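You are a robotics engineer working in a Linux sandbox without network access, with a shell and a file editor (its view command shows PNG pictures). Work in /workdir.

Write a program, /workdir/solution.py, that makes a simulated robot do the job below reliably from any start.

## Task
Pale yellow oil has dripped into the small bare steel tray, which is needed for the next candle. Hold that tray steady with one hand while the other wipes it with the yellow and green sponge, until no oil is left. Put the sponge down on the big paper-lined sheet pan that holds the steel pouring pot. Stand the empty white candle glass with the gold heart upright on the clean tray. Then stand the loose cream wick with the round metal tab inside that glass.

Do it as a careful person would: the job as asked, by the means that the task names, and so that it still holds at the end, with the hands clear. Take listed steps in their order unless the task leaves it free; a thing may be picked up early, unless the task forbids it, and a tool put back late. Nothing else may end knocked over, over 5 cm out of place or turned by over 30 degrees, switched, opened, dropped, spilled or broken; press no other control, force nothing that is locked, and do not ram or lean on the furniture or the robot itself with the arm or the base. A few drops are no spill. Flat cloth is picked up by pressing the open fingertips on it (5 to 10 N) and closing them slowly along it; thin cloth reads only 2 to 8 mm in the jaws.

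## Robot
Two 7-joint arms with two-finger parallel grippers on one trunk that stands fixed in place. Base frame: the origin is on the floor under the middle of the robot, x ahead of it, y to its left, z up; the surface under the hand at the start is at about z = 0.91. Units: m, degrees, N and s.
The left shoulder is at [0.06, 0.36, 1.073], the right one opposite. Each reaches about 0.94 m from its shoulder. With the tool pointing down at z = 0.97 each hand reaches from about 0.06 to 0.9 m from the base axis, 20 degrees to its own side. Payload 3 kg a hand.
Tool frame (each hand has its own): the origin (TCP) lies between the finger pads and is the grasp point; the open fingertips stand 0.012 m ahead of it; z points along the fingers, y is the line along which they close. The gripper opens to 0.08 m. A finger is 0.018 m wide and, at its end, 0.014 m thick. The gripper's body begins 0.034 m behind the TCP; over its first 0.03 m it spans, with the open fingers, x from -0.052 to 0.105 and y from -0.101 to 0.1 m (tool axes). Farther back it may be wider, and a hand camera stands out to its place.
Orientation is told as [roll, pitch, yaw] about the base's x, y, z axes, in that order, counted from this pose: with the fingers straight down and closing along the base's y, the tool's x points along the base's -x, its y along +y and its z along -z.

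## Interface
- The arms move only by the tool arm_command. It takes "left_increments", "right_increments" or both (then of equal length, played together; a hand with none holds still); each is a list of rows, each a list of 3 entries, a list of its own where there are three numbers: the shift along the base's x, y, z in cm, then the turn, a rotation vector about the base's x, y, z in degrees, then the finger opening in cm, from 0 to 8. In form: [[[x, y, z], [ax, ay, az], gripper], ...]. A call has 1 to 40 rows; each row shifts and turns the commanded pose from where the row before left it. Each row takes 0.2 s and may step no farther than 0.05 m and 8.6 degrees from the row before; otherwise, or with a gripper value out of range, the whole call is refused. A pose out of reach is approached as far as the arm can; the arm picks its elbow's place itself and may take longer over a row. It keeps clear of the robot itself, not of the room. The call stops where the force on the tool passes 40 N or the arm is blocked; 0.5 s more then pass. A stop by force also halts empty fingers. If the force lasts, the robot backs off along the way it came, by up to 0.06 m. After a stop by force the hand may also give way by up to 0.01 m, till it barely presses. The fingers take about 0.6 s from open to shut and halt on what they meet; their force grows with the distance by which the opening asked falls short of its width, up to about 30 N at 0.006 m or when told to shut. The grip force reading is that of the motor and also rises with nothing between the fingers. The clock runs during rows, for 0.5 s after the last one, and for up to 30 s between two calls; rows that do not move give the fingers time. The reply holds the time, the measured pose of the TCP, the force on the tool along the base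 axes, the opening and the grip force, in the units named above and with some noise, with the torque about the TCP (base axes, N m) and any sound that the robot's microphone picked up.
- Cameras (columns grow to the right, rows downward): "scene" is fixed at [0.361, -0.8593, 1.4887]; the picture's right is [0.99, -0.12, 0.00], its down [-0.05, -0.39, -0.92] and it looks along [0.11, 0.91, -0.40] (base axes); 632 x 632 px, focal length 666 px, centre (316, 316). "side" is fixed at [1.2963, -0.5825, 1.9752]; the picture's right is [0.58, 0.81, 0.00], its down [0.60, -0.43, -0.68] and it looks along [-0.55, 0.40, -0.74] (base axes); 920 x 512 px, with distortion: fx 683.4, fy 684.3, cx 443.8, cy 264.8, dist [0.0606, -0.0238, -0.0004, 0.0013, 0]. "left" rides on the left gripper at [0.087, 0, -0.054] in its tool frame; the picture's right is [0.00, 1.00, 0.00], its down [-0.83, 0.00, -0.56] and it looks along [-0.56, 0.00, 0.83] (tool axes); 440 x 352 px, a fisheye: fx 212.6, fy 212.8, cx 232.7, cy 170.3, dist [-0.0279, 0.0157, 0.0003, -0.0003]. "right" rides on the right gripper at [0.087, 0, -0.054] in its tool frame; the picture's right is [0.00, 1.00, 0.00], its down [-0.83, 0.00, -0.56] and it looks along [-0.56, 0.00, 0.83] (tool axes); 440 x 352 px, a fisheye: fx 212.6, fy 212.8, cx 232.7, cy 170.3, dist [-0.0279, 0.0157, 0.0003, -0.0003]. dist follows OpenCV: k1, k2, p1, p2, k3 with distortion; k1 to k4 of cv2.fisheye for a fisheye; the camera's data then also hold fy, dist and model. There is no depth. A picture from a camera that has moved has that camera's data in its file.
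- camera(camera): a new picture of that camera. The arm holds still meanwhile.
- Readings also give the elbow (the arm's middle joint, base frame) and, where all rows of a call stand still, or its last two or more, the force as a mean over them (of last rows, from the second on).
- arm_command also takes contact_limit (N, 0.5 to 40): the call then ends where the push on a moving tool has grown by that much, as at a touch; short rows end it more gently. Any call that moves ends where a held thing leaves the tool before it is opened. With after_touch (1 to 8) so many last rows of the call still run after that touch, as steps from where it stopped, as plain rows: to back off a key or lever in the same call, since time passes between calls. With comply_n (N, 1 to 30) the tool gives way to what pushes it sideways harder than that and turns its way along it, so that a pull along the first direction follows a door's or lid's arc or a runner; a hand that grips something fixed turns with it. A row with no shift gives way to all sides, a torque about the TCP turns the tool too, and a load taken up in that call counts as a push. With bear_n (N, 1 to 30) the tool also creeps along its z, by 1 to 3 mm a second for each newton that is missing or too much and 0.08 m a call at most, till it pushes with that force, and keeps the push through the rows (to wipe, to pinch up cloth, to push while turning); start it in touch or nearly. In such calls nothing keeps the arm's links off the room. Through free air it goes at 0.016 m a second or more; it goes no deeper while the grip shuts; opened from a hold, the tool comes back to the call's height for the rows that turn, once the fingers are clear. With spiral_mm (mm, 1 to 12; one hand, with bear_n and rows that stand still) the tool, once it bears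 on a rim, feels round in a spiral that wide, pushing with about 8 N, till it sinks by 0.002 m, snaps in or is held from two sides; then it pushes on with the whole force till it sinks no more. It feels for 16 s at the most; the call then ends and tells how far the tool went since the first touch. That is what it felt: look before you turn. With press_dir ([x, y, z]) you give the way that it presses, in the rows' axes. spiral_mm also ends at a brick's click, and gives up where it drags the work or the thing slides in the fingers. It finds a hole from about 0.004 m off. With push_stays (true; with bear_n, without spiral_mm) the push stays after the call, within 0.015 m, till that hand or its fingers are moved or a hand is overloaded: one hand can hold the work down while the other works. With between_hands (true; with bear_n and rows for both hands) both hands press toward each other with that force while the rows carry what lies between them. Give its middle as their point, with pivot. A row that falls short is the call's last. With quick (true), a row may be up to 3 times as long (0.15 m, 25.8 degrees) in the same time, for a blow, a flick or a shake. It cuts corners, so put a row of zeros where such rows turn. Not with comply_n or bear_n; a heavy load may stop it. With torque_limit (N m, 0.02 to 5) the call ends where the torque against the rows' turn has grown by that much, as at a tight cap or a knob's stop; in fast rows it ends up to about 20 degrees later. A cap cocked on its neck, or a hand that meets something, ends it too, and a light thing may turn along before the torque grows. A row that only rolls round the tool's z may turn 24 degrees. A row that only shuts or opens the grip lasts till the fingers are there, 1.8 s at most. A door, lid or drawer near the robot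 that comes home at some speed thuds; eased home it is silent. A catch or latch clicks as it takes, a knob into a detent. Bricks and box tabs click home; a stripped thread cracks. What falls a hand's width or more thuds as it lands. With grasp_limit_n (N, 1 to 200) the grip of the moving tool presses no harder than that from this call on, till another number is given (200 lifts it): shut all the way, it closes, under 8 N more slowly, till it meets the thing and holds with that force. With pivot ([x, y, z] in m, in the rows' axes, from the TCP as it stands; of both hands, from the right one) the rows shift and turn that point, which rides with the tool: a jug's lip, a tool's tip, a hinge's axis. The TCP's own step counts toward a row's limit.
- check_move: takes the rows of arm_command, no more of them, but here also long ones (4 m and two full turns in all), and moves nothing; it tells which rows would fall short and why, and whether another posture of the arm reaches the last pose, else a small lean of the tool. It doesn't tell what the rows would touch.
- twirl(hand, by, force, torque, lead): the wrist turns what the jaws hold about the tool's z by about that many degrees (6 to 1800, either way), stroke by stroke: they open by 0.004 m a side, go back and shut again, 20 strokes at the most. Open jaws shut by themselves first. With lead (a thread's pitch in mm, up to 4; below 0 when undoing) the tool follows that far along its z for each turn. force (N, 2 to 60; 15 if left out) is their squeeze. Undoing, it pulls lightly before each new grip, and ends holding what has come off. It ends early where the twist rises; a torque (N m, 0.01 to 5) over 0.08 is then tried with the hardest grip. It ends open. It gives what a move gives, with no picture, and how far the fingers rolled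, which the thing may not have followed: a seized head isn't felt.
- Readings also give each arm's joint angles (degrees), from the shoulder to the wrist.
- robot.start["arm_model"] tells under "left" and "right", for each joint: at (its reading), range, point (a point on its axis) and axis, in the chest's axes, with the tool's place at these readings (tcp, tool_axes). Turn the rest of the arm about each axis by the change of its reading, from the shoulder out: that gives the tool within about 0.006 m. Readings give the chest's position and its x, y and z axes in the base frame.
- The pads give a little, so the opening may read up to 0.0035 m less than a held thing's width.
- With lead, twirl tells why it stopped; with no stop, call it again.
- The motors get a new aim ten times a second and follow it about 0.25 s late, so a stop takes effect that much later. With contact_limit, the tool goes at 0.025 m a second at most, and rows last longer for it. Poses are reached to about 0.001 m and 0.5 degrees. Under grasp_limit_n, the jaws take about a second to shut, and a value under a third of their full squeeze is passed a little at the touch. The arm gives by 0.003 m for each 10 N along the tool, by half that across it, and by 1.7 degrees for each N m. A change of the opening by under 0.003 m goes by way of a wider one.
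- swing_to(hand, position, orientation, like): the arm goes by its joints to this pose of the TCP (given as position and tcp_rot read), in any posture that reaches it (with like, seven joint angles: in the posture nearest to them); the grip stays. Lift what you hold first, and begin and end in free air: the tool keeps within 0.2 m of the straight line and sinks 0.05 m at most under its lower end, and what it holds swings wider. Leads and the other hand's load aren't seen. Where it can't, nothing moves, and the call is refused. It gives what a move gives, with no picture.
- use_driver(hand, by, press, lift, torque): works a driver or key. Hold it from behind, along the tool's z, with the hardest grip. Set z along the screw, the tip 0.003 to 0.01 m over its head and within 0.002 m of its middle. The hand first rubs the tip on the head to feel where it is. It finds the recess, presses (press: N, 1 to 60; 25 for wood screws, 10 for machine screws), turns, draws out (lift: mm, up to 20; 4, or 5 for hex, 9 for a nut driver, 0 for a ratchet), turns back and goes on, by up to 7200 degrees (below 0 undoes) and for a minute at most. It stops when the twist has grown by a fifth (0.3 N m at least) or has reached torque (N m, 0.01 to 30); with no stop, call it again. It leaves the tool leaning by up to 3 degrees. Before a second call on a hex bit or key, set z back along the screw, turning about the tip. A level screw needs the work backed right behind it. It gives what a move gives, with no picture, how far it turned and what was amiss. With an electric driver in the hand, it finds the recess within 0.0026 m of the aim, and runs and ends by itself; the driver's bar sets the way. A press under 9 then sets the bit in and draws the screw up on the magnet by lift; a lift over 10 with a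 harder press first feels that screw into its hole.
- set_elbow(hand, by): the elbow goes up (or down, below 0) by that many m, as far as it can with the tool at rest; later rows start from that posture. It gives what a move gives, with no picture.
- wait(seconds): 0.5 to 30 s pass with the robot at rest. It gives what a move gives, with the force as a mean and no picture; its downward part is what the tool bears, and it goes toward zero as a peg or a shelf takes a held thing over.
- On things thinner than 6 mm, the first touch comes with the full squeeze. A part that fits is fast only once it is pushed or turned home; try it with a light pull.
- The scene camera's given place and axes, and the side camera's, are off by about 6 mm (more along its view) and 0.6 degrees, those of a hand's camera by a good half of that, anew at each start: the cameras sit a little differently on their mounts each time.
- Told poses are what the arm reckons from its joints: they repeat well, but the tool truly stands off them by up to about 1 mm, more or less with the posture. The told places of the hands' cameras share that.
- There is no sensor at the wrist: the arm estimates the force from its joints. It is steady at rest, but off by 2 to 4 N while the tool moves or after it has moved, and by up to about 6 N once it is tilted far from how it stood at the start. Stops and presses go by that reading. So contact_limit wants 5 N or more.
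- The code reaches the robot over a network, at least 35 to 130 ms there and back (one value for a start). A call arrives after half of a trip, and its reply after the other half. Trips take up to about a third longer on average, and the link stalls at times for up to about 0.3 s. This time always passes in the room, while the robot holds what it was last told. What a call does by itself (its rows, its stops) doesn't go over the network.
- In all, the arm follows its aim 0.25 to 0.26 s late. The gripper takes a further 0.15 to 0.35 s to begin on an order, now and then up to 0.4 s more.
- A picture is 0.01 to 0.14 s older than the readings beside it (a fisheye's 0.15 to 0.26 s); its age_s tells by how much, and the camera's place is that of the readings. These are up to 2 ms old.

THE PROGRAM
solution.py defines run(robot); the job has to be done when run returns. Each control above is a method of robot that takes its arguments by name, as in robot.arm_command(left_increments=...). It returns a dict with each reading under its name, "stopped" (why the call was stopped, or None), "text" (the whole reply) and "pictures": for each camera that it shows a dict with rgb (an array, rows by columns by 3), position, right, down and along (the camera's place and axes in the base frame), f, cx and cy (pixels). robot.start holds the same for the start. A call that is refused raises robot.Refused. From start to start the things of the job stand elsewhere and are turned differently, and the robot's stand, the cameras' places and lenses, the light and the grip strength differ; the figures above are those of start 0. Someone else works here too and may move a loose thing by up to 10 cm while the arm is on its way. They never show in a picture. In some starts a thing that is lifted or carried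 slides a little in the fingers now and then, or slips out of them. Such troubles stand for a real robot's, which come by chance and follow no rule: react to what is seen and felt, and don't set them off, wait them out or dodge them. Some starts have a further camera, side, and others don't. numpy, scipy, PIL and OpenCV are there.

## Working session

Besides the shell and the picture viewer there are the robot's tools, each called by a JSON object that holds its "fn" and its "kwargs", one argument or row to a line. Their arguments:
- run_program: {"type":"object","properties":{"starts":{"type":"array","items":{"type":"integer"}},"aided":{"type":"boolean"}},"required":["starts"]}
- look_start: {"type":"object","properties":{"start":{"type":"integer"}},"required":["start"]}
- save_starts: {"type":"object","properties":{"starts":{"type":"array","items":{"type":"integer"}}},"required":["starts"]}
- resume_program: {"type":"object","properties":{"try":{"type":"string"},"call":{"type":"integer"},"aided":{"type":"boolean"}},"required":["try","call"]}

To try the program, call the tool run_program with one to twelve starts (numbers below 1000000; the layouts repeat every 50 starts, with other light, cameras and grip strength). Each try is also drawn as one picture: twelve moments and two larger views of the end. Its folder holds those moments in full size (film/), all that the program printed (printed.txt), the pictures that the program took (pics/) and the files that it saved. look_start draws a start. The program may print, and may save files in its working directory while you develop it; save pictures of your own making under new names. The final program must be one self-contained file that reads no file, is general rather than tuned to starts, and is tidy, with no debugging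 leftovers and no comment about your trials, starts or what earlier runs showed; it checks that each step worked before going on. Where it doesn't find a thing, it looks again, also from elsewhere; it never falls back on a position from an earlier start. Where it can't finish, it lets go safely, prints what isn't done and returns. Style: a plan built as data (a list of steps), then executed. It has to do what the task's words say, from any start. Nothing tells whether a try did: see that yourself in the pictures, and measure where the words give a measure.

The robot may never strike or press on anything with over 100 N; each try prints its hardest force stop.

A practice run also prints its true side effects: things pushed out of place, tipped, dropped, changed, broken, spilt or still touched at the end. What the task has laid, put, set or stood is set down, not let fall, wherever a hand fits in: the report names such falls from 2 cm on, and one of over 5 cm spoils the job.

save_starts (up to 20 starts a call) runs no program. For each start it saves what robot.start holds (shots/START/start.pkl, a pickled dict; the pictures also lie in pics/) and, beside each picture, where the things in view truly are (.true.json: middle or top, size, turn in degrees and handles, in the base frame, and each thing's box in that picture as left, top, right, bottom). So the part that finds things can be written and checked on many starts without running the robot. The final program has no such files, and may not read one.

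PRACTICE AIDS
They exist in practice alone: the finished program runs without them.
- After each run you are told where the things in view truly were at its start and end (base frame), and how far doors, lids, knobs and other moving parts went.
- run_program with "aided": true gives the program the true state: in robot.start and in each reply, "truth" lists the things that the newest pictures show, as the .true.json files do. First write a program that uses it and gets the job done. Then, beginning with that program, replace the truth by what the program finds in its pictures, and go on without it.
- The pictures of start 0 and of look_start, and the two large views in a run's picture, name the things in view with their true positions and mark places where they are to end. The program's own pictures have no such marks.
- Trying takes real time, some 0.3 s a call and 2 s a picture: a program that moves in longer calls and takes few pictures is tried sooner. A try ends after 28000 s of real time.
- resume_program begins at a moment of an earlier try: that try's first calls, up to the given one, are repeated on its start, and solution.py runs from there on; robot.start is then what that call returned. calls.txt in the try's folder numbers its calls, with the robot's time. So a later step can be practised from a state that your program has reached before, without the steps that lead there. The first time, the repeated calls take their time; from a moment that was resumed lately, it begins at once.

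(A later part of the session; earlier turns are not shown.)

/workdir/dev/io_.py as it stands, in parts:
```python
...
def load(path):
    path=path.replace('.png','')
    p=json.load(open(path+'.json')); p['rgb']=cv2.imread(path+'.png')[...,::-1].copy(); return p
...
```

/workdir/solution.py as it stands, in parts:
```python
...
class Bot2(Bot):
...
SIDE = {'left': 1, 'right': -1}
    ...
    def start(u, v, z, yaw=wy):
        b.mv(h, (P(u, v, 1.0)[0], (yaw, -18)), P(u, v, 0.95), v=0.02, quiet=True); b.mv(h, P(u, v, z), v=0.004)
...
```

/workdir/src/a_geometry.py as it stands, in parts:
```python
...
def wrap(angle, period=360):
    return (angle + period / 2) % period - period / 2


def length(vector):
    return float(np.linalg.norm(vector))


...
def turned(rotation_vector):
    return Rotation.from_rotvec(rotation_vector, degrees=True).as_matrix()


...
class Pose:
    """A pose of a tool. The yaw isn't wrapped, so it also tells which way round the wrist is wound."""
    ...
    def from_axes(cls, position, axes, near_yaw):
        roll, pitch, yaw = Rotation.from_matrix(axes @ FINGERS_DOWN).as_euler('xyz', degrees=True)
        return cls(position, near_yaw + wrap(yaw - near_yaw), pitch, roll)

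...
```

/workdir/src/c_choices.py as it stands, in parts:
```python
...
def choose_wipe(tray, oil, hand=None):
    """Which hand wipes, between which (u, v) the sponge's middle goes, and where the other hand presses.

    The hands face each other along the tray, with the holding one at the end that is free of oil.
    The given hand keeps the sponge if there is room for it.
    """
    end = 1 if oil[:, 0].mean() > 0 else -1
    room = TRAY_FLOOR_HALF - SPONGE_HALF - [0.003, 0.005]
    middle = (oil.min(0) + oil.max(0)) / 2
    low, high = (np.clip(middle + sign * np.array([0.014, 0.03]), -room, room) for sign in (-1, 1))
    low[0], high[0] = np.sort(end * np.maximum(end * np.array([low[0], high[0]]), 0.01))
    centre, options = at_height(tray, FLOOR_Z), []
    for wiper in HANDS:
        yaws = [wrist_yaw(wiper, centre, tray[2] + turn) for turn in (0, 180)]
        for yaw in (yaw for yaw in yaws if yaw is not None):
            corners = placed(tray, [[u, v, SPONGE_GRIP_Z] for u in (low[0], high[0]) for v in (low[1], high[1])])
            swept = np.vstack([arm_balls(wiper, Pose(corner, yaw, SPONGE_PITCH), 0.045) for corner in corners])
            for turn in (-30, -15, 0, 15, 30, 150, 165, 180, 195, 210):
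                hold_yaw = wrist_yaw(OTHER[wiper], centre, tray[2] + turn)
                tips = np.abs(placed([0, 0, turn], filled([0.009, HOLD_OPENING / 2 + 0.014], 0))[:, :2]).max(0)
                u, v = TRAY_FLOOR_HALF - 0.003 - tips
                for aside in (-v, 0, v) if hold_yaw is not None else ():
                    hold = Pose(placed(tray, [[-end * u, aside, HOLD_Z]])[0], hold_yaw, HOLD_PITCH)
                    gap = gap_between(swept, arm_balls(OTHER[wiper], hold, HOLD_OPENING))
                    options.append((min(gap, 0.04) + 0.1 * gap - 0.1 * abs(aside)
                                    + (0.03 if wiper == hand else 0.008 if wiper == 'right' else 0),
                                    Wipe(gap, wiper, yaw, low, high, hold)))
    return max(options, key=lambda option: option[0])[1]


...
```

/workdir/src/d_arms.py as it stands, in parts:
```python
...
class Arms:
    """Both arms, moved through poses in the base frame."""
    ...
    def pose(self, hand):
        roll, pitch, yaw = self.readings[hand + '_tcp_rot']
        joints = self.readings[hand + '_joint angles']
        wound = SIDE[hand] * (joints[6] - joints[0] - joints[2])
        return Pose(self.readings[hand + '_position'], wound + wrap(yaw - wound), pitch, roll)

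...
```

```bash
cd /workdir; sed -i 's/np.array(\[0.014, 0.03\])/np.array([0.01, 0.03])/; s/high\[0\]\]), 0.01))/high[0]]), 0.02))/' src/c_choices.py
cat > dev/debug.py <<'E'


# ---- development logging
import pickle, traceback
LOG = dict(step='', looks=[], job=None, n=0)
def _r(v, k=3): return np.round(np.asarray(v, float), k).tolist()
def _truth(T):
    out = []
    for t in T or []:
        if 'centre' in t and t['name'] in ('sponge', 'drip tray', 'tabbed wick', 'candle glass'):
            out.append('%s%s y%s t%s' % (t['name'].split()[-1][:2], t['centre'], t.get('yaw', t.get('top_z')), t.get('tilt', '')))
    return ' '.join(out)
_play0 = Arms._play
def _play(self, tracks, rest, **o):
    try:
        return _play0(self, tracks, rest, **o)
    finally:
        L = self.readings
        for h, tr in tracks.items():
            if len(tr) > 1 or len(tracks) == 1:
                print('   %6.1f %s n%d' % (L['time_s'], h[0], len(tr) - 1), L[h + '_position'], _r(self.pose(h).angles, 0), 'e%.1f' % (1000 * length(self.pose(h).position - tr[-1].position)),
                      'F', L[h + '_wrist_force'], 'w', L[h + '_grip_width'], L[h + '_finger_force'], 'q', [int(q) for q in L[h + '_joint angles']], list(o)[:1] or '', L['stopped'] or '',
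                      [l for l in L['text'].split('\n') if 'sound' in l] or '')
Arms._play = _play
_view0 = Arms.view
def _view(self, hand, picture):
    v = _view0(self, hand, picture); v.n = len(LOG['looks'])
    p = {k: x for k, x in picture.items() if k != 'rgb'}; p['png'] = cv2.imencode('.png', picture['rgb'])[1]
    j = LOG['job']
    LOG['looks'].append(dict(hand=hand, pic=p, step=LOG['step'], load=dict(self.load), white=self.white, opening=dict(self.opening),
        readings={k: x for k, x in self.readings.items() if k not in ('pictures', 'arm_model')},
        job={k: (tuple(x) if isinstance(x, Frame) else x) for k, x in vars(j).items() if k in ('pan', 'tray', 'sponge', 'glass', 'wick', 'held_wick')}))
    return v
Arms.view = _view
def _show(x):
    if isinstance(x, Frame): return 'tab%s z%s x%s mid%s' % (_r(x.position, 4), _r(x.axes[:, 2], 2), _r(x.axes[:, 0], 2), _r(x.position + x.axes @ [0.004, 0, 0.0755], 4))
    if isinstance(x, tuple): return ' '.join(str(_show(y)) for y in x)
    if isinstance(x, np.ndarray): return _r(x, 4) if x.ndim == 1 else '%d pts %s' % (len(x), _r(x.mean(0)) if len(x) else '')
    return x if x is None else round(x, 3)
def _logged(name, fitter):
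    f = globals()[name]
    def g(views, *a, **k):
        out = f(views, *a, **k); globals()[name].__dict__.update(f.__dict__)
        fit = getattr(globals().get(fitter), 'fit', '')
        print('  >', name, [v.n for v in views], _show(out), 'fit', _r(fit, 2) if fit != '' else '', ('in ' + _show(a[0])) if name == 'refit_wick' else '')
        return out
    globals()[name] = g
for _n, _f in (('find_sponge', 'find_pattern'), ('find_tray', 'find_pattern'), ('find_pan', 'find_pattern'), ('find_oil', ''), ('find_glass', 'find_glass'), ('find_lying_wick', 'find_lying_wick'), ('refit_wick', '')):
    _logged(_n, _f)
def _step(f):
    def g(job):
        LOG['step'] = f.__name__; print('== %s t=%.1f' % (f.__name__, job.arms.readings['time_s']), _truth(job.arms.readings.get('truth'))); return f(job)
    return g
PLAN = [s._replace(steps=[_step(f) for f in s.steps]) for s in PLAN]
_init0 = Job.__init__
def _init(self, robot): _init0(self, robot); LOG['job'] = self
Job.__init__ = _init
_run0 = run
def run(robot):
    try: _run0(robot)
    except Exception: print(traceback.format_exc())
    finally:
        print('END t', LOG['job'].arms.readings['time_s']); pickle.dump(LOG['looks'], open('looks.pkl', 'wb'))
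E
cat > build.sh <<'E'
#!/bin/bash
cd /workdir
if [ "$1" = final ]; then cat src/[a-e]_*.py | grep -vE '^\s+find_[a-z_]+\.(fit|stain) = ' > solution.py; else cat src/[a-e]_*.py dev/debug.py $1 > solution.py; fi
python -c "import solution" && wc -l solution.py
E
chmod +x build.sh; ./build.sh
cat > dev/fake.py <<'E'
import sys,pickle,copy; sys.path[:0]=['/workdir']
import os; os.chdir('/tmp')
from solution import *
class R:
    class Refused(Exception): pass
    def __init__(s,n): s.start=pickle.load(open(f'/workdir/shots/{n}/start.pkl','rb')); s.L={k:v for k,v in s.start.items() if k!='pictures'}; s.yaw={h:0 for h in HANDS}; s.k=0
    def camera(s,camera): return dict(pictures={camera:s.start['pictures'][camera]})
    def arm_command(s,**k):
        L=s.L=copy.deepcopy(s.L); L['stopped']=None; L['text']=''
        for h in HANDS:
            rows=k.get(h+'_increments')
            if rows is None: continue
            assert 1<=len(rows)<=40
            r,p,y=L[h+'_tcp_rot']; P=Pose(L[h+'_position'],s.yaw[h],p,r)
            for d,a,g in rows:
                assert length(d)<=5 and length(a)<=8.6,(d,a)
                P=Pose.from_axes(P.position+np.array(d)/100,turned(a)@P.axes,P.angles[0])
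            s.yaw[h]=P.angles[0]; L[h+'_position']=P.position.round(4).tolist(); L[h+'_tcp_rot']=[P.angles[2],P.angles[1],wrap(P.angles[0])]
            L[h+'_joint angles']=[0,0,0,0,0,0,SIDE[h]*P.angles[0]]
            from solution import LOG
            L[h+'_grip_width']=g/100+0.0015 if g>0 else 0.005 if 'glass' in LOG['step'] and 'wick' not in LOG['step'] else 0.0015
            n=len(rows)
            if 'contact_limit' in k and LOG['step'] in('hold_tray','stand_glass_on_tray'): L['stopped']='touch'
        L['time_s']+=0.2*n*(1 if 'contact_limit' not in k else 1)+0.6
        return L
import solution
oil0=solution.find_oil
solution.find_oil=lambda v,t:(oil0(v,t)[0][:0 if LOG['step']=='check_tray_clean' else None],1.0)
solution.lies_within=lambda *a:True
solution.refit_wick=(lambda f:lambda *a:(f(*a)[0],1))(solution.refit_wick)
run(R(int(sys.argv[1])))
E
python dev/fake.py 2 | cut -c1-170 | tail -120
```

```text
1243 solution.py
== survey t=0.0 
  > find_pan [0, 1] [0.7342, -0.1261, 89.3728] fit 0.59 
  > find_tray [0, 1] [0.4174, 0.0812, 89.3188] fit 0.77 
      2.0 l n5 [0.3774, 0.1412, 1.16] [-15.0, 0.0, 0.0] e0.0 F [0.0, 0.0, 0.0] w 0.0815 0.0 q [0, 0, 0, 0, 0, 0, -15]   
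      2.0 r n6 [0.6642, -0.1661, 1.13] [10.0, 0.0, -0.0] e0.0 F [0.0, 0.0, 0.0] w 0.0815 0.1 q [0, 0, 0, 0, 0, 0, -9]   
  > find_glass [3] [0.7219, -0.0607] fit 0.76 
  > find_lying_wick [3] tab[0.6744, -0.1223, 0.9215] z[1.0, -0.04, -0.05] x[-0.04, -1.0, -0.0] mid[0.7496, -0.129, 0.9176] fit [0.67, 0.4, 0.35, 0.34, 0.31, 0.3] 
  > find_sponge [2, 3, 0, 1] [0.3617, -0.144, 125.6731] fit 0.86 
  > find_tray [2] [0.4212, 0.0791, 91.0775] fit 0.7 
  > find_oil [2, 0, 1] 242 pts [-0.028, 0.006] 1.0 fit  
== take_sponge t=2.0 
      5.6 r n14 [0.3617, -0.144, 1.037] [126.0, -18.0, 0.0] e0.0 F [0.0, 0.0, 0.0] w 0.0815 0.1 q [0, 0, 0, 0, 0, 0, -125]   
      5.6 l n10 [0.38, 0.5, 1.22] [-45.0, 0.0, 0.0] e0.0 F [0.0, 0.0, 0.0] w 0.0815 0.0 q [0, 0, 0, 0, 0, 0, -45]   
  > find_sponge [4] [0.3649, -0.1462, 124.6041] fit 0.62 
      6.6 r n2 [0.3649, -0.1462, 0.963] [125.0, -18.0, 0.0] e0.0 F [0.0, 0.0, 0.0] w 0.0815 0.1 q [0, 0, 0, 0, 0, 0, -124]   
      8.6 r n7 [0.3649, -0.1462, 0.937] [125.0, -18.0, -0.0] e0.0 F [0.0, 0.0, 0.0] w 0.0815 0.1 q [0, 0, 0, 0, 0, 0, -124] ['contact_limit']  
      9.6 r n0 [0.3649, -0.1462, 0.937] [125.0, -18.0, -0.0] e0.0 F [0.0, 0.0, 0.0] w 0.0415 0.1 q [0, 0, 0, 0, 0, 0, -124]   
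     10.6 r n2 [0.3649, -0.1462, 0.987] [125.0, -18.0, 0.0] e0.0 F [0.0, 0.0, 0.0] w 0.0415 0.1 q [0, 0, 0, 0, 0, 0, -124]   
== hold_tray t=10.6 
     13.6 l n11 [0.4198, 0.1551, 1.017] [-89.0, -18.0, -0.0] e0.0 F [0.0, 0.0, 0.0] w 0.0415 0.0 q [0, 0, 0, 0, 0, 0, -88]   
     13.6 r n5 [0.4212, -0.2109, 1.04] [91.0, -18.0, 0.0] e0.1 F [0.0, 0.0, 0.0] w 0.0415 0.1 q [0, 0, 0, 0, 0, 0, -91]   
     15.0 l n3 [0.4208, 0.1051, 1.097] [-89.0, -18.0, -0.0] e0.0 F [0.0, 0.0, 0.0] w 0.0415 0.0 q [0, 0, 0, 0, 0, 0, -88]   
  > find_tray [5, 6] [0.417, 0.0812, 89.3498] fit 0.77 
  > find_tray [6] [0.4166, 0.082, 89.6483] fit 0.74 
  > find_oil [5, 6] 281 pts [-0.032, 0.001] 0.921 fit  
     16.8 l n5 [0.4178, 0.1572, 0.945] [-91.0, -18.0, 0.0] e0.1 F [0.0, 0.0, 0.0] w 0.0415 0.0 q [0, 0, 0, 0, 0, 0, -90]   
     16.8 r n1 [0.42, -0.2088, 1.04] [89.0, -18.0, 0.0] e0.0 F [0.0, 0.0, 0.0] w 0.0415 0.1 q [0, 0, 0, 0, 0, 0, -89]   
     18.8 l n7 [0.4178, 0.1572, 0.92] [-91.0, -18.0, 0.0] e0.1 F [0.0, 0.0, 0.0] w 0.0415 0.0 q [0, 0, 0, 0, 0, 0, -90] ['contact_limit'] touch 
     20.6 l n0 [0.4178, 0.1572, 0.92] [-91.0, -18.0, 0.0] e0.0 F [0.0, 0.0, 0.0] w 0.0415 0.0 q [0, 0, 0, 0, 0, 0, -90] ['bear_n']  
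== wipe_tray t=20.6 
     23.2 r n10 [0.4166, 0.0507, 0.957] [89.0, -18.0, 0.0] e0.0 F [0.0, 0.0, 0.0] w 0.0415 0.1 q [0, 0, 0, 0, 0, 0, -89]   
     25.0 r n6 [0.4166, 0.0507, 0.934] [89.0, -18.0, -0.0] e0.0 F [0.0, 0.0, 0.0] w 0.0415 0.1 q [0, 0, 0, 0, 0, 0, -89] ['contact_limit']  
     26.6 r n0 [0.4166, 0.0507, 0.934] [89.0, -18.0, -0.0] e0.0 F [0.0, 0.0, 0.0] w 0.0415 0.1 q [0, 0, 0, 0, 0, 0, -89] ['bear_n']  
     30.4 r n16 [0.3925, 0.0414, 0.935] [89.0, -18.0, 0.0] e0.0 F [0.0, 0.0, 0.0] w 0.0415 0.1 q [0, 0, 0, 0, 0, 0, -89] ['bear_n']  
     35.4 r n22 [0.4166, 0.0507, 0.935] [89.0, -18.0, -0.0] e0.0 F [0.0, 0.0, 0.0] w 0.0415 0.1 q [0, 0, 0, 0, 0, 0, -89] ['bear_n']  
     36.8 r n4 [0.4162, 0.0107, 0.997] [89.0, -18.0, -0.0] e0.1 F [0.0, 0.0, 0.0] w 0.0415 0.1 q [0, 0, 0, 0, 0, 0, -89]   
== check_tray_clean t=36.8 
     39.0 l n3 [0.4178, 0.1572, 1.017] [-91.0, -18.0, 0.0] e0.1 F [0.0, 0.0, 0.0] w 0.0415 0.0 q [0, 0, 0, 0, 0, 0, -90]   
     39.0 r n7 [0.42, -0.2088, 1.04] [89.0, -18.0, -0.0] e0.0 F [0.0, 0.0, 0.0] w 0.0415 0.1 q [0, 0, 0, 0, 0, 0, -89]   
     40.4 l n3 [0.4173, 0.1072, 1.097] [-91.0, -18.0, 0.0] e0.1 F [0.0, 0.0, 0.0] w 0.0415 0.0 q [0, 0, 0, 0, 0, 0, -90]   
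  > find_tray [7, 8] [0.417, 0.081, 89.1117] fit 0.77 
  > find_tray [8] [0.4167, 0.0811, 89.3306] fit 0.72 
  > find_oil [7, 8] 282 pts [-0.032, 0.001] 0.92 fit  
== put_sponge_on_pan t=40.4 
     43.4 r n11 [0.6482, -0.1971, 1.06] [1.0, -18.0, -0.0] e0.0 F [0.0, 0.0, 0.0] w 0.0415 0.1 q [0, 0, 0, 0, 0, 0, -1]   
     43.4 l n11 [0.38, 0.5, 1.22] [-45.0, 0.0, 0.0] e0.0 F [0.0, 0.0, 0.0] w 0.0415 0.0 q [0, 0, 0, 0, 0, 0, -45]   
     44.8 r n3 [0.6482, -0.1971, 0.965] [1.0, -18.0, -0.0] e0.0 F [0.0, 0.0, 0.0] w 0.0415 0.1 q [0, 0, 0, 0, 0, 0, -1]   
     47.0 r n8 [0.6482, -0.1971, 0.935] [1.0, -18.0, -0.0] e0.0 F [0.0, 0.0, 0.0] w 0.0415 0.1 q [0, 0, 0, 0, 0, 0, -1] ['contact_limit']  
     47.8 r n0 [0.6482, -0.1971, 0.935] [1.0, -18.0, -0.0] e0.0 F [0.0, 0.0, 0.0] w 0.0675 0.1 q [0, 0, 0, 0, 0, 0, -1]   
     49.8 r n6 [0.6482, -0.1971, 1.04] [1.0, -18.0, -0.0] e0.0 F [0.0, 0.0, 0.0] w 0.0675 0.1 q [0, 0, 0, 0, 0, 0, -1]   
== check_sponge_on_pan t=49.8 
  > find_sponge [10] None fit 0.22 
     51.4 r n4 [0.6282, -0.1971, 1.15] [10.0, 5.0, 0.0] e0.0 F [0.0, 0.0, 0.0] w 0.0675 0.1 q [0, 0, 0, 0, 0, 0, -10]   
  > find_sponge [11] [0.3648, -0.1462, 124.5204] fit 0.62 
== take_glass t=51.4 
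     53.2 r n5 [0.7376, -0.0954, 1.075] [24.0, -22.0, 0.0] e0.0 F [0.0, 0.0, 0.0] w 0.035500000000000004 0.1 q [0, 0, 0, 0, 0, 0, -24]   
  > find_glass [12] [0.7218, -0.0605] fit 0.76 
     54.2 r n2 [0.7375, -0.0952, 1.021] [24.0, -22.0, 0.0] e0.0 F [0.0, 0.0, 0.0] w 0.035500000000000004 0.1 q [0, 0, 0, 0, 0, 0, -24]   
     56.6 r n9 [0.7375, -0.0952, 0.985] [24.0, -22.0, -0.0] e0.0 F [0.0, 0.0, 0.0] w 0.035500000000000004 0.1 q [0, 0, 0, 0, 0, 0, -24] ['contact_limit']  
     57.6 r n0 [0.7375, -0.0952, 0.985] [24.0, -22.0, -0.0] e0.0 F [0.0, 0.0, 0.0] w 0.005 0.1 q [0, 0, 0, 0, 0, 0, -24]   
     58.8 r n3 [0.7375, -0.0952, 1.027] [24.0, -22.0, -0.0] e0.0 F [0.0, 0.0, 0.0] w 0.005 0.1 q [0, 0, 0, 0, 0, 0, -24]   
== stand_glass_on_tray t=58.8 
     62.6 r n15 [0.4465, 0.0571, 1.027] [51.0, -22.0, -0.0] e0.0 F [0.0, 0.0, 0.0] w 0.005 0.1 q [0, 0, 0, 0, 0, 0, -51]   
  > find_tray [13] None fit 0.4 
     63.6 r n2 [0.4465, 0.0571, 0.999] [51.0, -22.0, 0.0] e0.0 F [0.0, 0.0, 0.0] w 0.005 0.1 q [0, 0, 0, 0, 0, 0, -51]   
     65.4 r n6 [0.4465, 0.0571, 0.977] [51.0, -22.0, -0.0] e0.0 F [0.0, 0.0, 0.0] w 0.005 0.1 q [0, 0, 0, 0, 0, 0, -51] ['contact_limit'] touch 
     66.2 r n0 [0.4465, 0.0571, 0.977] [51.0, -22.0, -0.0] e0.0 F [0.0, 0.0, 0.0] w 0.035500000000000004 0.1 q [0, 0, 0, 0, 0, 0, -51]   
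     68.4 r n7 [0.4465, 0.0571, 1.095] [51.0, -22.0, -0.0] e0.0 F [0.0, 0.0, 0.0] w 0.035500000000000004 0.1 q [0, 0, 0, 0, 0, 0, -51]   
== check_glass_on_tray t=68.4 
  > find_glass [14] [0.445, 0.0114] fit 0.58 
  > find_tray [14] [0.4225, 0.0788, 89.4412] fit 0.63 
== take_wick t=68.4 
     71.0 r n9 [0.716, -0.1328, 1.037] [-16.0, -12.0, 0.0] e0.0 F [0.0, 0.0, 0.0] w 0.025500000000000002 0.1 q [0, 0, 0, 0, 0, 0, 15]   
  > find_lying_wick [15] tab[0.6745, -0.1221, 0.9215] z[1.0, -0.04, -0.05] x[-0.04, -1.0, -0.0] mid[0.7497, -0.1289, 0.9176] fit [0.67, 0.48, 0.46, 0.4, 0.35, 0.34] 
     72.6 r n4 [0.7161, -0.1326, 0.943] [-16.0, -12.0, -0.0] e0.0 F [0.0, 0.0, 0.0] w 0.025500000000000002 0.1 q [0, 0, 0, 0, 0, 0, 15]   
     74.4 r n6 [0.7161, -0.1326, 0.919] [-16.0, -12.0, -0.0] e0.0 F [0.0, 0.0, 0.0] w 0.025500000000000002 0.1 q [0, 0, 0, 0, 0, 0, 15] ['contact_limit']  
     75.2 r n1 [0.7161, -0.1326, 0.9205] [-16.0, -12.0, -0.0] e0.0 F [0.0, 0.0, 0.0] w 0.025500000000000002 0.1 q [0, 0, 0, 0, 0, 0, 15]   
     76.2 r n0 [0.7161, -0.1326, 0.9205] [-16.0, -12.0, -0.0] e0.0 F [0.0, 0.0, 0.0] w 0.0015 0.1 q [0, 0, 0, 0, 0, 0, 15]   
     77.8 r n4 [0.7161, -0.1326, 0.977] [-16.0, -12.0, -0.0] e0.0 F [0.0, 0.0, 0.0] w 0.0015 0.1 q [0, 0, 0, 0, 0, 0, 15]   
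== hand_wick_over t=77.8 
     81.6 r n13 [0.48, -0.12, 1.06] [57.0, -45.0, 0.0] e0.0 F [0.0, 0.0, 0.0] w 0.0015 0.1 q [0, 0, 0, 0, 0, 0, -56]   
     81.6 l n15 [0.5075, 0.0521, 1.1808] [-124.0, -60.0, 30.0] e0.0 F [0.0, 0.0, 0.0] w 0.0415 0.0 q [0, 0, 0, 0, 0, 0, -124]   
     83.2 l n4 [0.507, 0.0071, 1.1191] [-124.0, -60.0, 30.0] e0.1 F [0.0, 0.0, 0.0] w 0.0415 0.0 q [0, 0, 0, 0, 0, 0, -124]   
     84.8 l n4 [0.5064, -0.0379, 1.0973] [-124.0, -60.0, 30.0] e0.0 F [0.0, 0.0, 0.0] w 0.0415 0.0 q [0, 0, 0, 0, 0, 0, -124]   
     85.8 l n0 [0.5064, -0.0379, 1.0973] [-124.0, -60.0, 30.0] e0.0 F [0.0, 0.0, 0.0] w 0.0015 0.0 q [0, 0, 0, 0, 0, 0, -124]   
     86.6 r n0 [0.48, -0.12, 1.06] [57.0, -45.0, 0.0] e0.0 F [0.0, 0.0, 0.0] w 0.0315 0.1 q [0, 0, 0, 0, 0, 0, -56]   
     87.8 r n3 [0.4607, -0.1497, 1.0954] [57.0, -45.0, 0.0] e0.1 F [0.0, 0.0, 0.0] w 0.0315 0.1 q [0, 0, 0, 0, 0, 0, -56]   
== stand_wick_in_glass t=87.8 
     91.2 l n13 [0.4513, -0.1135, 1.155] [-51.0, -0.0, 15.0] e0.1 F [0.0, 0.0, 0.0] w 0.0015 0.0 q [0, 0, 0, 0, 0, 0, -51]   
     91.2 r n10 [0.38, -0.5, 1.22] [45.0, 0.0, 0.0] e0.0 F [0.0, 0.0, 0.0] w 0.0315 0.1 q [0, 0, 0, 0, 0, 0, -45]   
  > refit_wick [21] tab[0.4459, -0.1199, 1.0203] z[-0.01, 0.01, 1.0] x[0.79, 0.62, 0.0] mid[0.4484, -0.1167, 1.0958] 0.079 fit  in tab[0.445, -0.1185, 1.02] z[-0.0, 0.0, 
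     93.2 l n6 [0.4507, 0.0175, 1.1547] [-42.0, 1.0, 15.0] e0.0 F [0.0, 0.0, 0.0] w 0.0015 0.0 q [0, 0, 0, 0, 0, 0, -42]   
  > find_glass [22] [0.3901, 0.0386] fit 0.62 
     94.6 l n3 [0.396, 0.0444, 1.1547] [-44.0, 1.0, 15.0] e0.0 F [0.0, 0.0, 0.0] w 0.0015 0.0 q [0, 0, 0, 0, 0, 0, -44]   
  > find_glass [23] [0.3901, 0.0389] fit 0.62 
     96.6 l n6 [0.396, 0.0447, 1.0747] [-44.0, 1.0, 15.0] e0.0 F [0.0, 0.0, 0.0] w 0.0015 0.0 q [0, 0, 0, 0, 0, 0, -44]   
     98.2 l n5 [0.396, 0.0447, 1.0577] [-44.0, 1.0, 15.0] e0.0 F [0.0, 0.0, 0.0] w 0.0015 0.0 q [0, 0, 0, 0, 0, 0, -44] ['contact_limit']  
     99.0 l n0 [0.396, 0.0447, 1.0577] [-44.0, 1.0, 15.0] e0.0 F [0.0, 0.0, 0.0] w 0.006500000000000001 0.0 q [0, 0, 0, 0, 0, 0, -44]   
     99.8 l n0 [0.396, 0.0447, 1.0577] [-44.0, 1.0, 15.0] e0.0 F [0.0, 0.0, 0.0] w 0.0135 0.0 q [0, 0, 0, 0, 0, 0, -44]   
    100.6 l n0 [0.396, 0.0447, 1.0577] [-44.0, 1.0, 15.0] e0.0 F [0.0, 0.0, 0.0] w 0.0465 0.0 q [0, 0, 0, 0, 0, 0, -44]   
    102.2 l n4 [0.3873, 0.0348, 1.1059] [-44.0, 1.0, 15.0] e0.0 F [0.0, 0.0, 0.0] w 0.0465 0.0 q [0, 0, 0, 0, 0, 0, -44]   
== check_wick_in_glass t=102.2 
  > refit_wick [25] tab[0.3884, 0.0413, 0.9228] z[-0.01, -0.0, 1.0] x[0.7, 0.72, 0.0] mid[0.3909, 0.044, 0.9983] 0.069 fit  in tab[0.3901, 0.0389, 0.923] z[-0.0, 0.0, 1.0
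== clear_hands t=102.2 
    105.6 l n13 [0.38, 0.5, 1.22] [-45.0, 0.0, 0.0] e0.0 F [0.0, 0.0, 0.0] w 0.0465 0.0 q [0, 0, 0, 0, 0, 0, -44]   
Done.
END t 105.59999999999997
```

```bash
cd /workdir; wc -l src/*
```

```text
  251 src/a_geometry.py
  283 src/b_view.py
  120 src/c_choices.py
  142 src/d_arms.py
  384 src/e_steps.py
 1180 total
```

{"fn": "run_program", "kwargs": {
  "starts": [2,3,0],
  "aided": true
}}

```text
start 2: the program ran to its end; ended at 88 s after 61 calls; force stops 0; side effects: none; picture: runs/013_start2/film.png
truly, at the start (base frame, m): sponge middle [0.364, -0.146, 0.926]; drip tray middle [0.42, 0.08, 0.915], turned -90.0 degrees; front sheet pan top [0.735, -0.124, 0.912], turned -91.0 degrees; candle glass middle [0.716, -0.059, 0.956], turned -91.0 degrees; drip tray top [0.423, 0.08, 0.912], turned -90.0 degrees; tabbed wick middle [0.749, -0.127, 0.918], turned -91.0 degrees; stirring stick middle [0.74, -0.294, 0.914], turned -3.0 degrees; stirring stick middle [0.738, -0.243, 0.914], turned -2.0 degrees; sheet pan middle [0.735, -0.124, 0.923], turned -91.0 degrees; parchment liner middle [0.743, -0.124, 0.914], its own corners [[0.59, 0.087, 0.913], [0.585, -0.331, 0.913], [0.889, -0.313, 0.932], [0.893, 0.061, 0.93]], 100% lying open; curled label strip middle [0.632, -0.019, 0.927], turned -91.0 degrees; beaker middle [0.838, -0.293, 0.947], turned 95.0 degrees; beaker middle [0.834, -0.236, 0.947], turned 95.0 degrees
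truly, at the end (base frame, m): sponge middle [0.652, -0.189, 0.929]; drip tray middle [0.42, 0.08, 0.915], turned -90.0 degrees; front sheet pan top [0.735, -0.124, 0.912], turned -91.0 degrees; candle glass middle [0.418, 0.086, 0.957], turned -63.0 degrees; drip tray top [0.423, 0.08, 0.912], turned -90.0 degrees; tabbed wick middle [0.749, -0.127, 0.918], turned -91.0 degrees; curled label strip middle [0.632, -0.019, 0.927], turned -91.0 degrees; candle glass middle [0.718, 0.043, 0.956], turned -91.0 degrees; label drawer middle [0.487, 0.23, 0.829], slid to 0.0 (shut 0.0, open 0.3); kitchen scale tare button middle [0.594, 0.415, 0.929], slid to -0.0 (shut 0.0, open 0.002); thermometer key middle [0.6, 0.612, 0.924], slid to -0.0 (shut 0.0, open 0.002); sheet pan middle [0.735, -0.124, 0.923], turned -91.0 degrees; parchment liner middle [0.743, -0.124, 0.914], its own corners [[0.59, 0.087, 0.913], [0.585, -0.331, 0.913], [0.889, -0.313, 0.932], [0.893, 0.061, 0.93]], 100% lying open; probe thermometer middle [0.6, 0.71, 0.917], turned -90.0 degrees; pouring pot middle [0.819, -0.02, 0.972], turned 89.0 degrees; kitchen scale middle [0.68, 0.47, 0.919], turned -90.0 degrees
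truly, parts that move: label drawer slides from 0 (shut) to 300 (open) mm: 0 at the start, 0 to 0 on the way, 0 at the end; kitchen scale tare button slides from 0 (shut) to 2 (open) mm: -0 at the start, -0 to -0 on the way, -0 at the end; thermometer key slides from 0 (shut) to 2 (open) mm: -0 at the start, -0 to -0 on the way, -0 at the end; tool drawer slides from 0 (shut) to 300 (open) mm: 0 at the start, 0 to 0 on the way, 0 at the end
 [11, -4, 34, 129, 7, 32, -9]   
     72.6 l n1 [0.3801, 0.5, 1.2196] [-45.0, -0.0, 0.0] e0.4 F [-0.9, 1.6, -1.6] w 0.04 0.1 q [21, -46, -29, 131, -20, 90, -45]   
  > find_glass [14] [0.4284, 0.0847] fit 0.7 
     73.8 r n2 [0.4572, 0.0604, 1.0207] [51.0, -22.0, -0.0] e0.6 F [-0.6, -0.6, 1.8] w 0.0335 0.0 q [11, 0, 34, 133, 2, 23, -6]   
     76.2 r n9 [0.4582, 0.061, 0.985] [50.0, -22.0, 0.0] e0.7 F [-1.0, -0.2, 2.2] w 0.0335 0.0 q [12, 5, 33, 134, -3, 19, -1] ['contact_limit']  
     77.6 r n0 [0.4584, 0.0611, 0.9852] [50.0, -22.0, 0.0] e0.3 F [0.2, -0.2, 2.7] w 0.0052 36.9 q [12, 5, 33, 134, -3, 19, -1]   
     78.8 r n3 [0.4578, 0.0603, 1.0264] [50.0, -22.0, -0.0] e0.6 F [0.2, -1.8, -3.3] w 0.0051 36.5 q [12, 0, 34, 133, 2, 24, -5]   
== stand_glass_on_tray t=78.8 sp[0.652, -0.189, 0.929] y0.945 t tr[0.42, 0.08, 0.915] y-90.0 t0 gl[0.431, 0.086, 0.998] y-64.0 t1 wi[0.749, -0.127, 0.918] y-91.0 t93 gl[0.718, 0.043, 0.956] y-91.0 t0
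     80.2 r n3 [0.4622, 0.1238, 1.0269] [54.0, -22.0, -0.0] e0.3 F [0.5, 0.4, -3.1] w 0.0051 37.0 q [15, 9, 34, 123, -7, 26, 1]   
  > find_tray [15] [0.4154, 0.085, 88.8903] fit 0.58 
     82.0 r n3 [0.4453, 0.0607, 1.0268] [51.0, -22.0, -0.0] e0.7 F [-1.1, -1.5, -0.5] w 0.0051 37.2 q [12, -1, 35, 134, 4, 25, -7]   
  > find_tray [16] [0.4162, 0.0854, 89.6152] fit 0.71 
     83.2 r n2 [0.4448, 0.0616, 0.9989] [52.0, -22.0, 0.0] e0.4 F [-1.4, -1.7, -1.0] w 0.0051 37.2 q [12, 2, 35, 135, 1, 20, -5]   
     85.0 r n6 [0.4447, 0.061, 0.9855] [52.0, -22.0, 0.0] e8.5 F [-0.8, -2.0, -1.2] w 0.0051 36.8 q [12, 3, 34, 136, 0, 18, -4] ['contact_limit'] stopped in row 6 (right hand): the force on the tool changed by as much as was asked; the commanded pose now lies on the row's line, as far along as the tool got 
     86.2 r n0 [0.4449, 0.0618, 0.9852] [51.0, -22.0, 0.0] e0.9 F [-0.4, -1.1, 1.1] w 0.0341 0.0 q [12, 4, 34, 136, -1, 18, -2]   
     88.1 r n6 [0.4448, 0.0611, 1.0955] [51.0, -22.0, 0.0] e0.6 F [0.2, -0.3, 0.8] w 0.0341 0.0 q [13, -8, 33, 129, 10, 35, -11]   
== check_glass_on_tray t=88.1 sp[0.652, -0.189, 0.929] y0.945 t tr[0.42, 0.08, 0.915] y-90.0 t0 gl[0.418, 0.086, 0.957] y-63.0 t0 wi[0.749, -0.127, 0.918] y-91.0 t93 gl[0.718, 0.043, 0.956] y-91.0 t0
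  > find_glass [17] [0.423, 0.0874] fit 0.68 
  > find_tray [17] [0.4247, 0.1435, 48.9156] fit 0.4 
stand the glass on the tray: the glass doesn't stand on the tray's floor
Not done: stand the glass on the tray; stand the wick in the glass; take the hands away
END t 88.1

start 3: the program ran to its end; ended at 95 s after 61 calls; force stops 0; side effects: none; picture: runs/013_start3/film.png
truly, at the start (base frame, m): sponge middle [0.511, -0.031, 0.926]; drip tray middle [0.452, 0.125, 0.915], turned 179.0 degrees; front sheet pan top [0.785, -0.074, 0.912], turned -91.0 degrees; candle glass middle [0.766, -0.009, 0.956], turned -91.0 degrees; drip tray top [0.452, 0.122, 0.912], turned 179.0 degrees; tabbed wick middle [0.799, -0.077, 0.918], turned -91.0 degrees; kitchen scale tare button middle [0.644, 0.465, 0.929], slid to -0.0 (shut 0.0, open 0.002); curled label strip middle [0.682, 0.031, 0.927], turned -91.0 degrees; candle glass middle [0.768, 0.093, 0.956], turned -91.0 degrees
truly, at the end (base frame, m): sponge middle [0.698, -0.112, 0.929]; drip tray middle [0.452, 0.125, 0.915], turned 179.0 degrees; front sheet pan top [0.785, -0.074, 0.912], turned -91.0 degrees; candle glass middle [0.456, 0.131, 0.957], turned -52.0 degrees; drip tray top [0.452, 0.122, 0.912], turned 179.0 degrees; tabbed wick middle [0.799, -0.077, 0.918], turned -91.0 degrees; curled label strip middle [0.682, 0.031, 0.927], turned -91.0 degrees; label drawer middle [0.537, 0.28, 0.829], slid to 0.0 (shut 0.0, open 0.3); candle glass middle [0.768, 0.093, 0.956], turned -91.0 degrees; kitchen scale tare button middle [0.644, 0.465, 0.929], slid to -0.0 (shut 0.0, open 0.002); sheet pan middle [0.785, -0.074, 0.923], turned -91.0 degrees; parchment liner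 middle [0.793, -0.074, 0.914], its own corners [[0.64, 0.137, 0.913], [0.635, -0.281, 0.913], [0.939, -0.263, 0.932], [0.943, 0.111, 0.93]], 100% lying open; pouring pot middle [0.869, 0.03, 0.972], turned 89.0 degrees; probe thermometer middle [0.65, 0.76, 0.917], turned -90.0 degrees
truly, parts that move: kitchen scale tare button slides from 0 (shut) to 2 (open) mm: -0 at the start, -0 to -0 on the way, -0 at the end; label drawer slides from 0 (shut) to 300 (open) mm: 0 at the start, 0 to 0 on the way, 0 at the end
28, 5, 19, 119, -1, 33, -2]   
     78.8 l n1 [0.3799, 0.4996, 1.2197] [-45.0, 0.0, -0.0] e0.5 F [0.2, -0.4, 0.4] w 0.0666 0.0 q [-5, -38, -13, 131, -8, 86, -60]   
  > find_glass [14] [0.4565, 0.1328] fit 0.69 
     80.0 r n2 [0.4864, 0.1089, 1.0213] [51.0, -22.0, 0.0] e0.5 F [1.6, 0.5, 0.6] w 0.0343 0.0 q [29, 9, 18, 121, -3, 27, -1]   
     82.8 r n10 [0.4865, 0.1086, 0.9851] [51.0, -22.0, 0.0] e0.6 F [1.0, 1.9, 0.3] w 0.0343 0.0 q [29, 13, 17, 123, -5, 21, 0] ['contact_limit']  
     84.2 r n0 [0.4864, 0.1091, 0.985] [51.0, -22.0, 0.0] e0.5 F [0.9, 2.3, 0.5] w 0.0044 29.9 q [29, 13, 18, 123, -5, 21, 0]   
     85.6 r n3 [0.4861, 0.1084, 1.0271] [51.0, -22.0, -0.0] e0.6 F [-0.1, 0.4, -6.1] w 0.0041 29.9 q [28, 9, 19, 122, -3, 27, -2]   
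== stand_glass_on_tray t=85.6 sp[0.698, -0.112, 0.929] y0.945 t tr[0.452, 0.125, 0.915] y179.0 t0 gl[0.458, 0.132, 0.999] y-52.0 t1 wi[0.799, -0.077, 0.918] y-91.0 t93 gl[0.768, 0.093, 0.956] y-91.0 t0
     86.8 r n2 [0.5181, 0.1231, 1.0266] [50.0, -22.0, 0.0] e0.5 F [0.1, -0.7, -4.2] w 0.0041 29.7 q [29, 14, 17, 114, -5, 29, 0]   
  > find_tray [15] [0.4531, 0.131, -0.7085] fit 0.61 
     88.2 r n2 [0.4823, 0.1072, 1.027] [51.0, -22.0, 0.0] e0.5 F [1.7, 1.7, -3.1] w 0.0041 30.1 q [28, 8, 19, 122, -2, 27, -1]   
  > find_tray [16] [0.4529, 0.1318, 0.1787] fit 0.65 
     89.4 r n2 [0.4827, 0.1071, 0.9996] [52.0, -22.0, 0.0] e0.6 F [-0.1, 0.4, -3.2] w 0.0041 29.5 q [29, 11, 18, 123, -4, 23, -1]   
     91.1 r n6 [0.4835, 0.1074, 0.9863] [51.0, -22.0, 0.0] e9.3 F [-0.6, 0.3, -0.8] w 0.0041 29.8 q [29, 12, 18, 124, -5, 22, 0] ['contact_limit'] stopped in row 6 (right hand): the force on the tool changed by as much as was asked; the commanded pose now lies on the row's line, as far along as the tool got 
     92.5 r n0 [0.4835, 0.1074, 0.9863] [52.0, -22.0, 0.0] e0.0 F [-0.8, 0.5, 0.5] w 0.0343 0.1 q [29, 12, 18, 124, -5, 21, 0]   
     94.5 r n6 [0.4818, 0.1073, 1.0944] [51.0, -22.0, -0.0] e1.1 F [0.1, 0.5, -1.5] w 0.0343 0.0 q [27, 3, 20, 118, 0, 36, -3]   
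== check_glass_on_tray t=94.5 sp[0.698, -0.112, 0.929] y0.945 t tr[0.452, 0.125, 0.915] y179.0 t0 gl[0.456, 0.131, 0.957] y-52.0 t0 wi[0.799, -0.077, 0.918] y-91.0 t93 gl[0.768, 0.093, 0.956] y-91.0 t0
  > find_glass [17] [0.4507, 0.1312] fit 0.7 
  > find_tray [17] [0.4843, 0.1467, 89.7687] fit 0.54 
stand the glass on the tray: the glass doesn't stand on the tray's floor
Not done: stand the glass on the tray; stand the wick in the glass; take the hands away
END t 94.5

start 0: the program ran to its end; ended at 96 s after 61 calls; force stops 0; side effects: none; picture: runs/013_start0/film.png
truly, at the start (base frame, m): sponge middle [0.394, -0.073, 0.926]; drip tray middle [0.406, 0.135, 0.915], turned 9.0 degrees; front sheet pan top [0.735, -0.074, 0.912], turned -91.0 degrees; candle glass middle [0.716, -0.009, 0.956], turned -91.0 degrees; drip tray top [0.406, 0.138, 0.912], turned 9.0 degrees; tabbed wick middle [0.749, -0.077, 0.918], turned -91.0 degrees; kitchen scale tare button middle [0.594, 0.465, 0.929], slid to -0.0 (shut 0.0, open 0.002); candle glass middle [0.718, 0.093, 0.956], turned -91.0 degrees; curled label strip middle [0.632, 0.031, 0.927], turned -91.0 degrees; kitchen scale middle [0.68, 0.52, 0.919], turned -90.0 degrees; stirring stick middle [0.738, -0.193, 0.914], turned -2.0 degrees; stirring stick middle [0.74, -0.244, 0.914], turned -3.0 degrees; sheet pan middle [0.735, -0.074, 0.923], turned -91.0 degrees; parchment liner middle [0.743, -0.074, 0.914], its own corners [[0.59, 0.137, 0.913], [0.585, -0.281, 0.913], [0.889, -0.263, 0.932], [0.893, 0.111, 0.93]], 100% lying open
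truly, at the end (base frame, m): sponge middle [0.645, -0.144, 0.929]; drip tray middle [0.406, 0.135, 0.915], turned 9.0 degrees; front sheet pan top [0.735, -0.074, 0.912], turned -91.0 degrees; candle glass middle [0.409, 0.141, 0.957], turned -81.0 degrees; drip tray top [0.406, 0.138, 0.912], turned 9.0 degrees; tabbed wick middle [0.749, -0.077, 0.918], turned -91.0 degrees; curled label strip middle [0.632, 0.031, 0.927], turned -91.0 degrees; label drawer middle [0.487, 0.28, 0.829], slid to 0.0 (shut 0.0, open 0.3); candle glass middle [0.718, 0.093, 0.956], turned -91.0 degrees; kitchen scale tare button middle [0.594, 0.465, 0.929], slid to -0.0 (shut 0.0, open 0.002); sheet pan middle [0.735, -0.074, 0.923], turned -91.0 degrees; thermometer key middle [0.6, 0.662, 0.924], slid to -0.0 (shut 0.0, open 0.002); parchment liner middle [0.743, -0.074, 0.914], its own corners [[0.59, 0.137, 0.913], [0.585, -0.281, 0.913], [0.889, -0.263, 0.932], [0.893, 0.111, 0.93]], 100% lying open; pouring pot middle [0.819, 0.03, 0.972], turned 89.0 degrees; probe thermometer middle [0.6, 0.76, 0.917], turned -90.0 degrees; kitchen scale middle [0.68, 0.52, 0.919], turned -90.0 degrees
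truly, parts that move: kitchen scale tare button slides from 0 (shut) to 2 (open) mm: -0 at the start, -0 to -0 on the way, -0 at the end; label drawer slides from 0 (shut) to 300 (open) mm: 0 at the start, 0 to 0 on the way, 0 at the end; thermometer key slides from 0 (shut) to 2 (open) mm: -0 at the start, -0 to -0 on the way, -0 at the end; tool drawer slides from 0 (shut) to 300 (open) mm: 0 at the start, 0 to 0 on the way, 0 at the end
18, 0.093, 0.956] y-91.0 t0
     79.5 r n1 [0.4448, 0.126, 1.0743] [55.0, -22.0, 0.0] e0.8 F [-1.4, -0.9, -0.5] w 0.0337 0.0 q [20, 3, 31, 121, 0, 33, -3]   
  > find_glass [14] [0.4107, 0.1488] fit 0.72 
     80.8 r n2 [0.4421, 0.1275, 1.0212] [56.0, -22.0, -0.0] e0.4 F [-2.2, -0.3, -0.5] w 0.0337 0.0 q [21, 8, 30, 125, -5, 25, 0]   
     83.5 r n10 [0.4422, 0.1273, 0.9859] [55.0, -22.0, 0.0] e0.9 F [-2.2, 1.0, -0.1] w 0.0337 0.0 q [22, 11, 28, 126, -9, 21, 2] ['contact_limit']  
     84.9 r n0 [0.4423, 0.1273, 0.9861] [55.0, -22.0, 0.0] e0.2 F [-1.4, 1.2, -0.8] w 0.0049 29.8 q [22, 11, 29, 126, -9, 21, 2]   
     86.1 r n3 [0.4424, 0.1265, 1.0262] [55.0, -22.0, 0.0] e1.2 F [-3.6, -0.4, -6.0] w 0.0049 29.9 q [21, 7, 30, 124, -4, 26, 0]   
== stand_glass_on_tray t=86.1 sp[0.645, -0.144, 0.929] y0.945 t tr[0.406, 0.135, 0.915] y9.0 t0 gl[0.413, 0.15, 0.998] y-81.0 t1 wi[0.749, -0.077, 0.918] y-91.0 t93 gl[0.718, 0.093, 0.956] y-91.0 t0
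     87.4 r n2 [0.473, 0.1473, 1.027] [55.0, -22.0, -0.0] e0.5 F [-1.3, 0.8, -5.5] w 0.0049 30.3 q [22, 13, 28, 117, -9, 28, 2]   
  > find_tray [15] [0.4066, 0.1397, 8.9352] fit 0.63 
     89.1 r n3 [0.4376, 0.1181, 1.0265] [55.0, -22.0, -0.0] e0.5 F [-1.4, 0.6, -6.2] w 0.0049 29.7 q [20, 5, 31, 127, -3, 26, -1]   
  > find_tray [16] [0.4069, 0.1395, 8.3542] fit 0.64 
     90.4 r n2 [0.4366, 0.1182, 0.9996] [56.0, -22.0, -0.0] e1.3 F [-1.5, 1.1, -3.4] w 0.0049 30.0 q [21, 8, 30, 128, -6, 22, 0]   
     92.2 r n6 [0.4384, 0.1179, 0.9863] [55.0, -22.0, 0.0] e9.3 F [-1.8, 1.2, -2.1] w 0.0049 30.1 q [21, 10, 29, 128, -7, 20, 1] ['contact_limit'] stopped in row 6 (right hand): the force on the tool changed by as much as was asked; the commanded pose now lies on the row's line, as far along as the tool got 
     93.4 r n0 [0.4385, 0.1179, 0.9864] [55.0, -22.0, 0.0] e0.1 F [-1.6, 1.0, -0.1] w 0.0338 0.0 q [21, 10, 29, 128, -7, 20, 1]   
     95.5 r n6 [0.4371, 0.1184, 1.0945] [55.0, -22.0, -0.0] e0.9 F [-1.3, -0.1, -0.9] w 0.0338 0.0 q [20, 0, 31, 122, 2, 35, -4]   
== check_glass_on_tray t=95.5 sp[0.645, -0.144, 0.929] y0.945 t tr[0.406, 0.135, 0.915] y9.0 t0 gl[0.409, 0.141, 0.957] y-81.0 t0 wi[0.749, -0.077, 0.918] y-91.0 t93 gl[0.718, 0.093, 0.956] y-91.0 t0
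  > find_glass [17] [0.4101, 0.1448] fit 0.73 
  > find_tray [17] [0.4403, 0.1696, 98.2091] fit 0.58 
stand the glass on the tray: the glass doesn't stand on the tray's floor
Not done: stand the glass on the tray; stand the wick in the glass; take the hands away
END t 95.5
```

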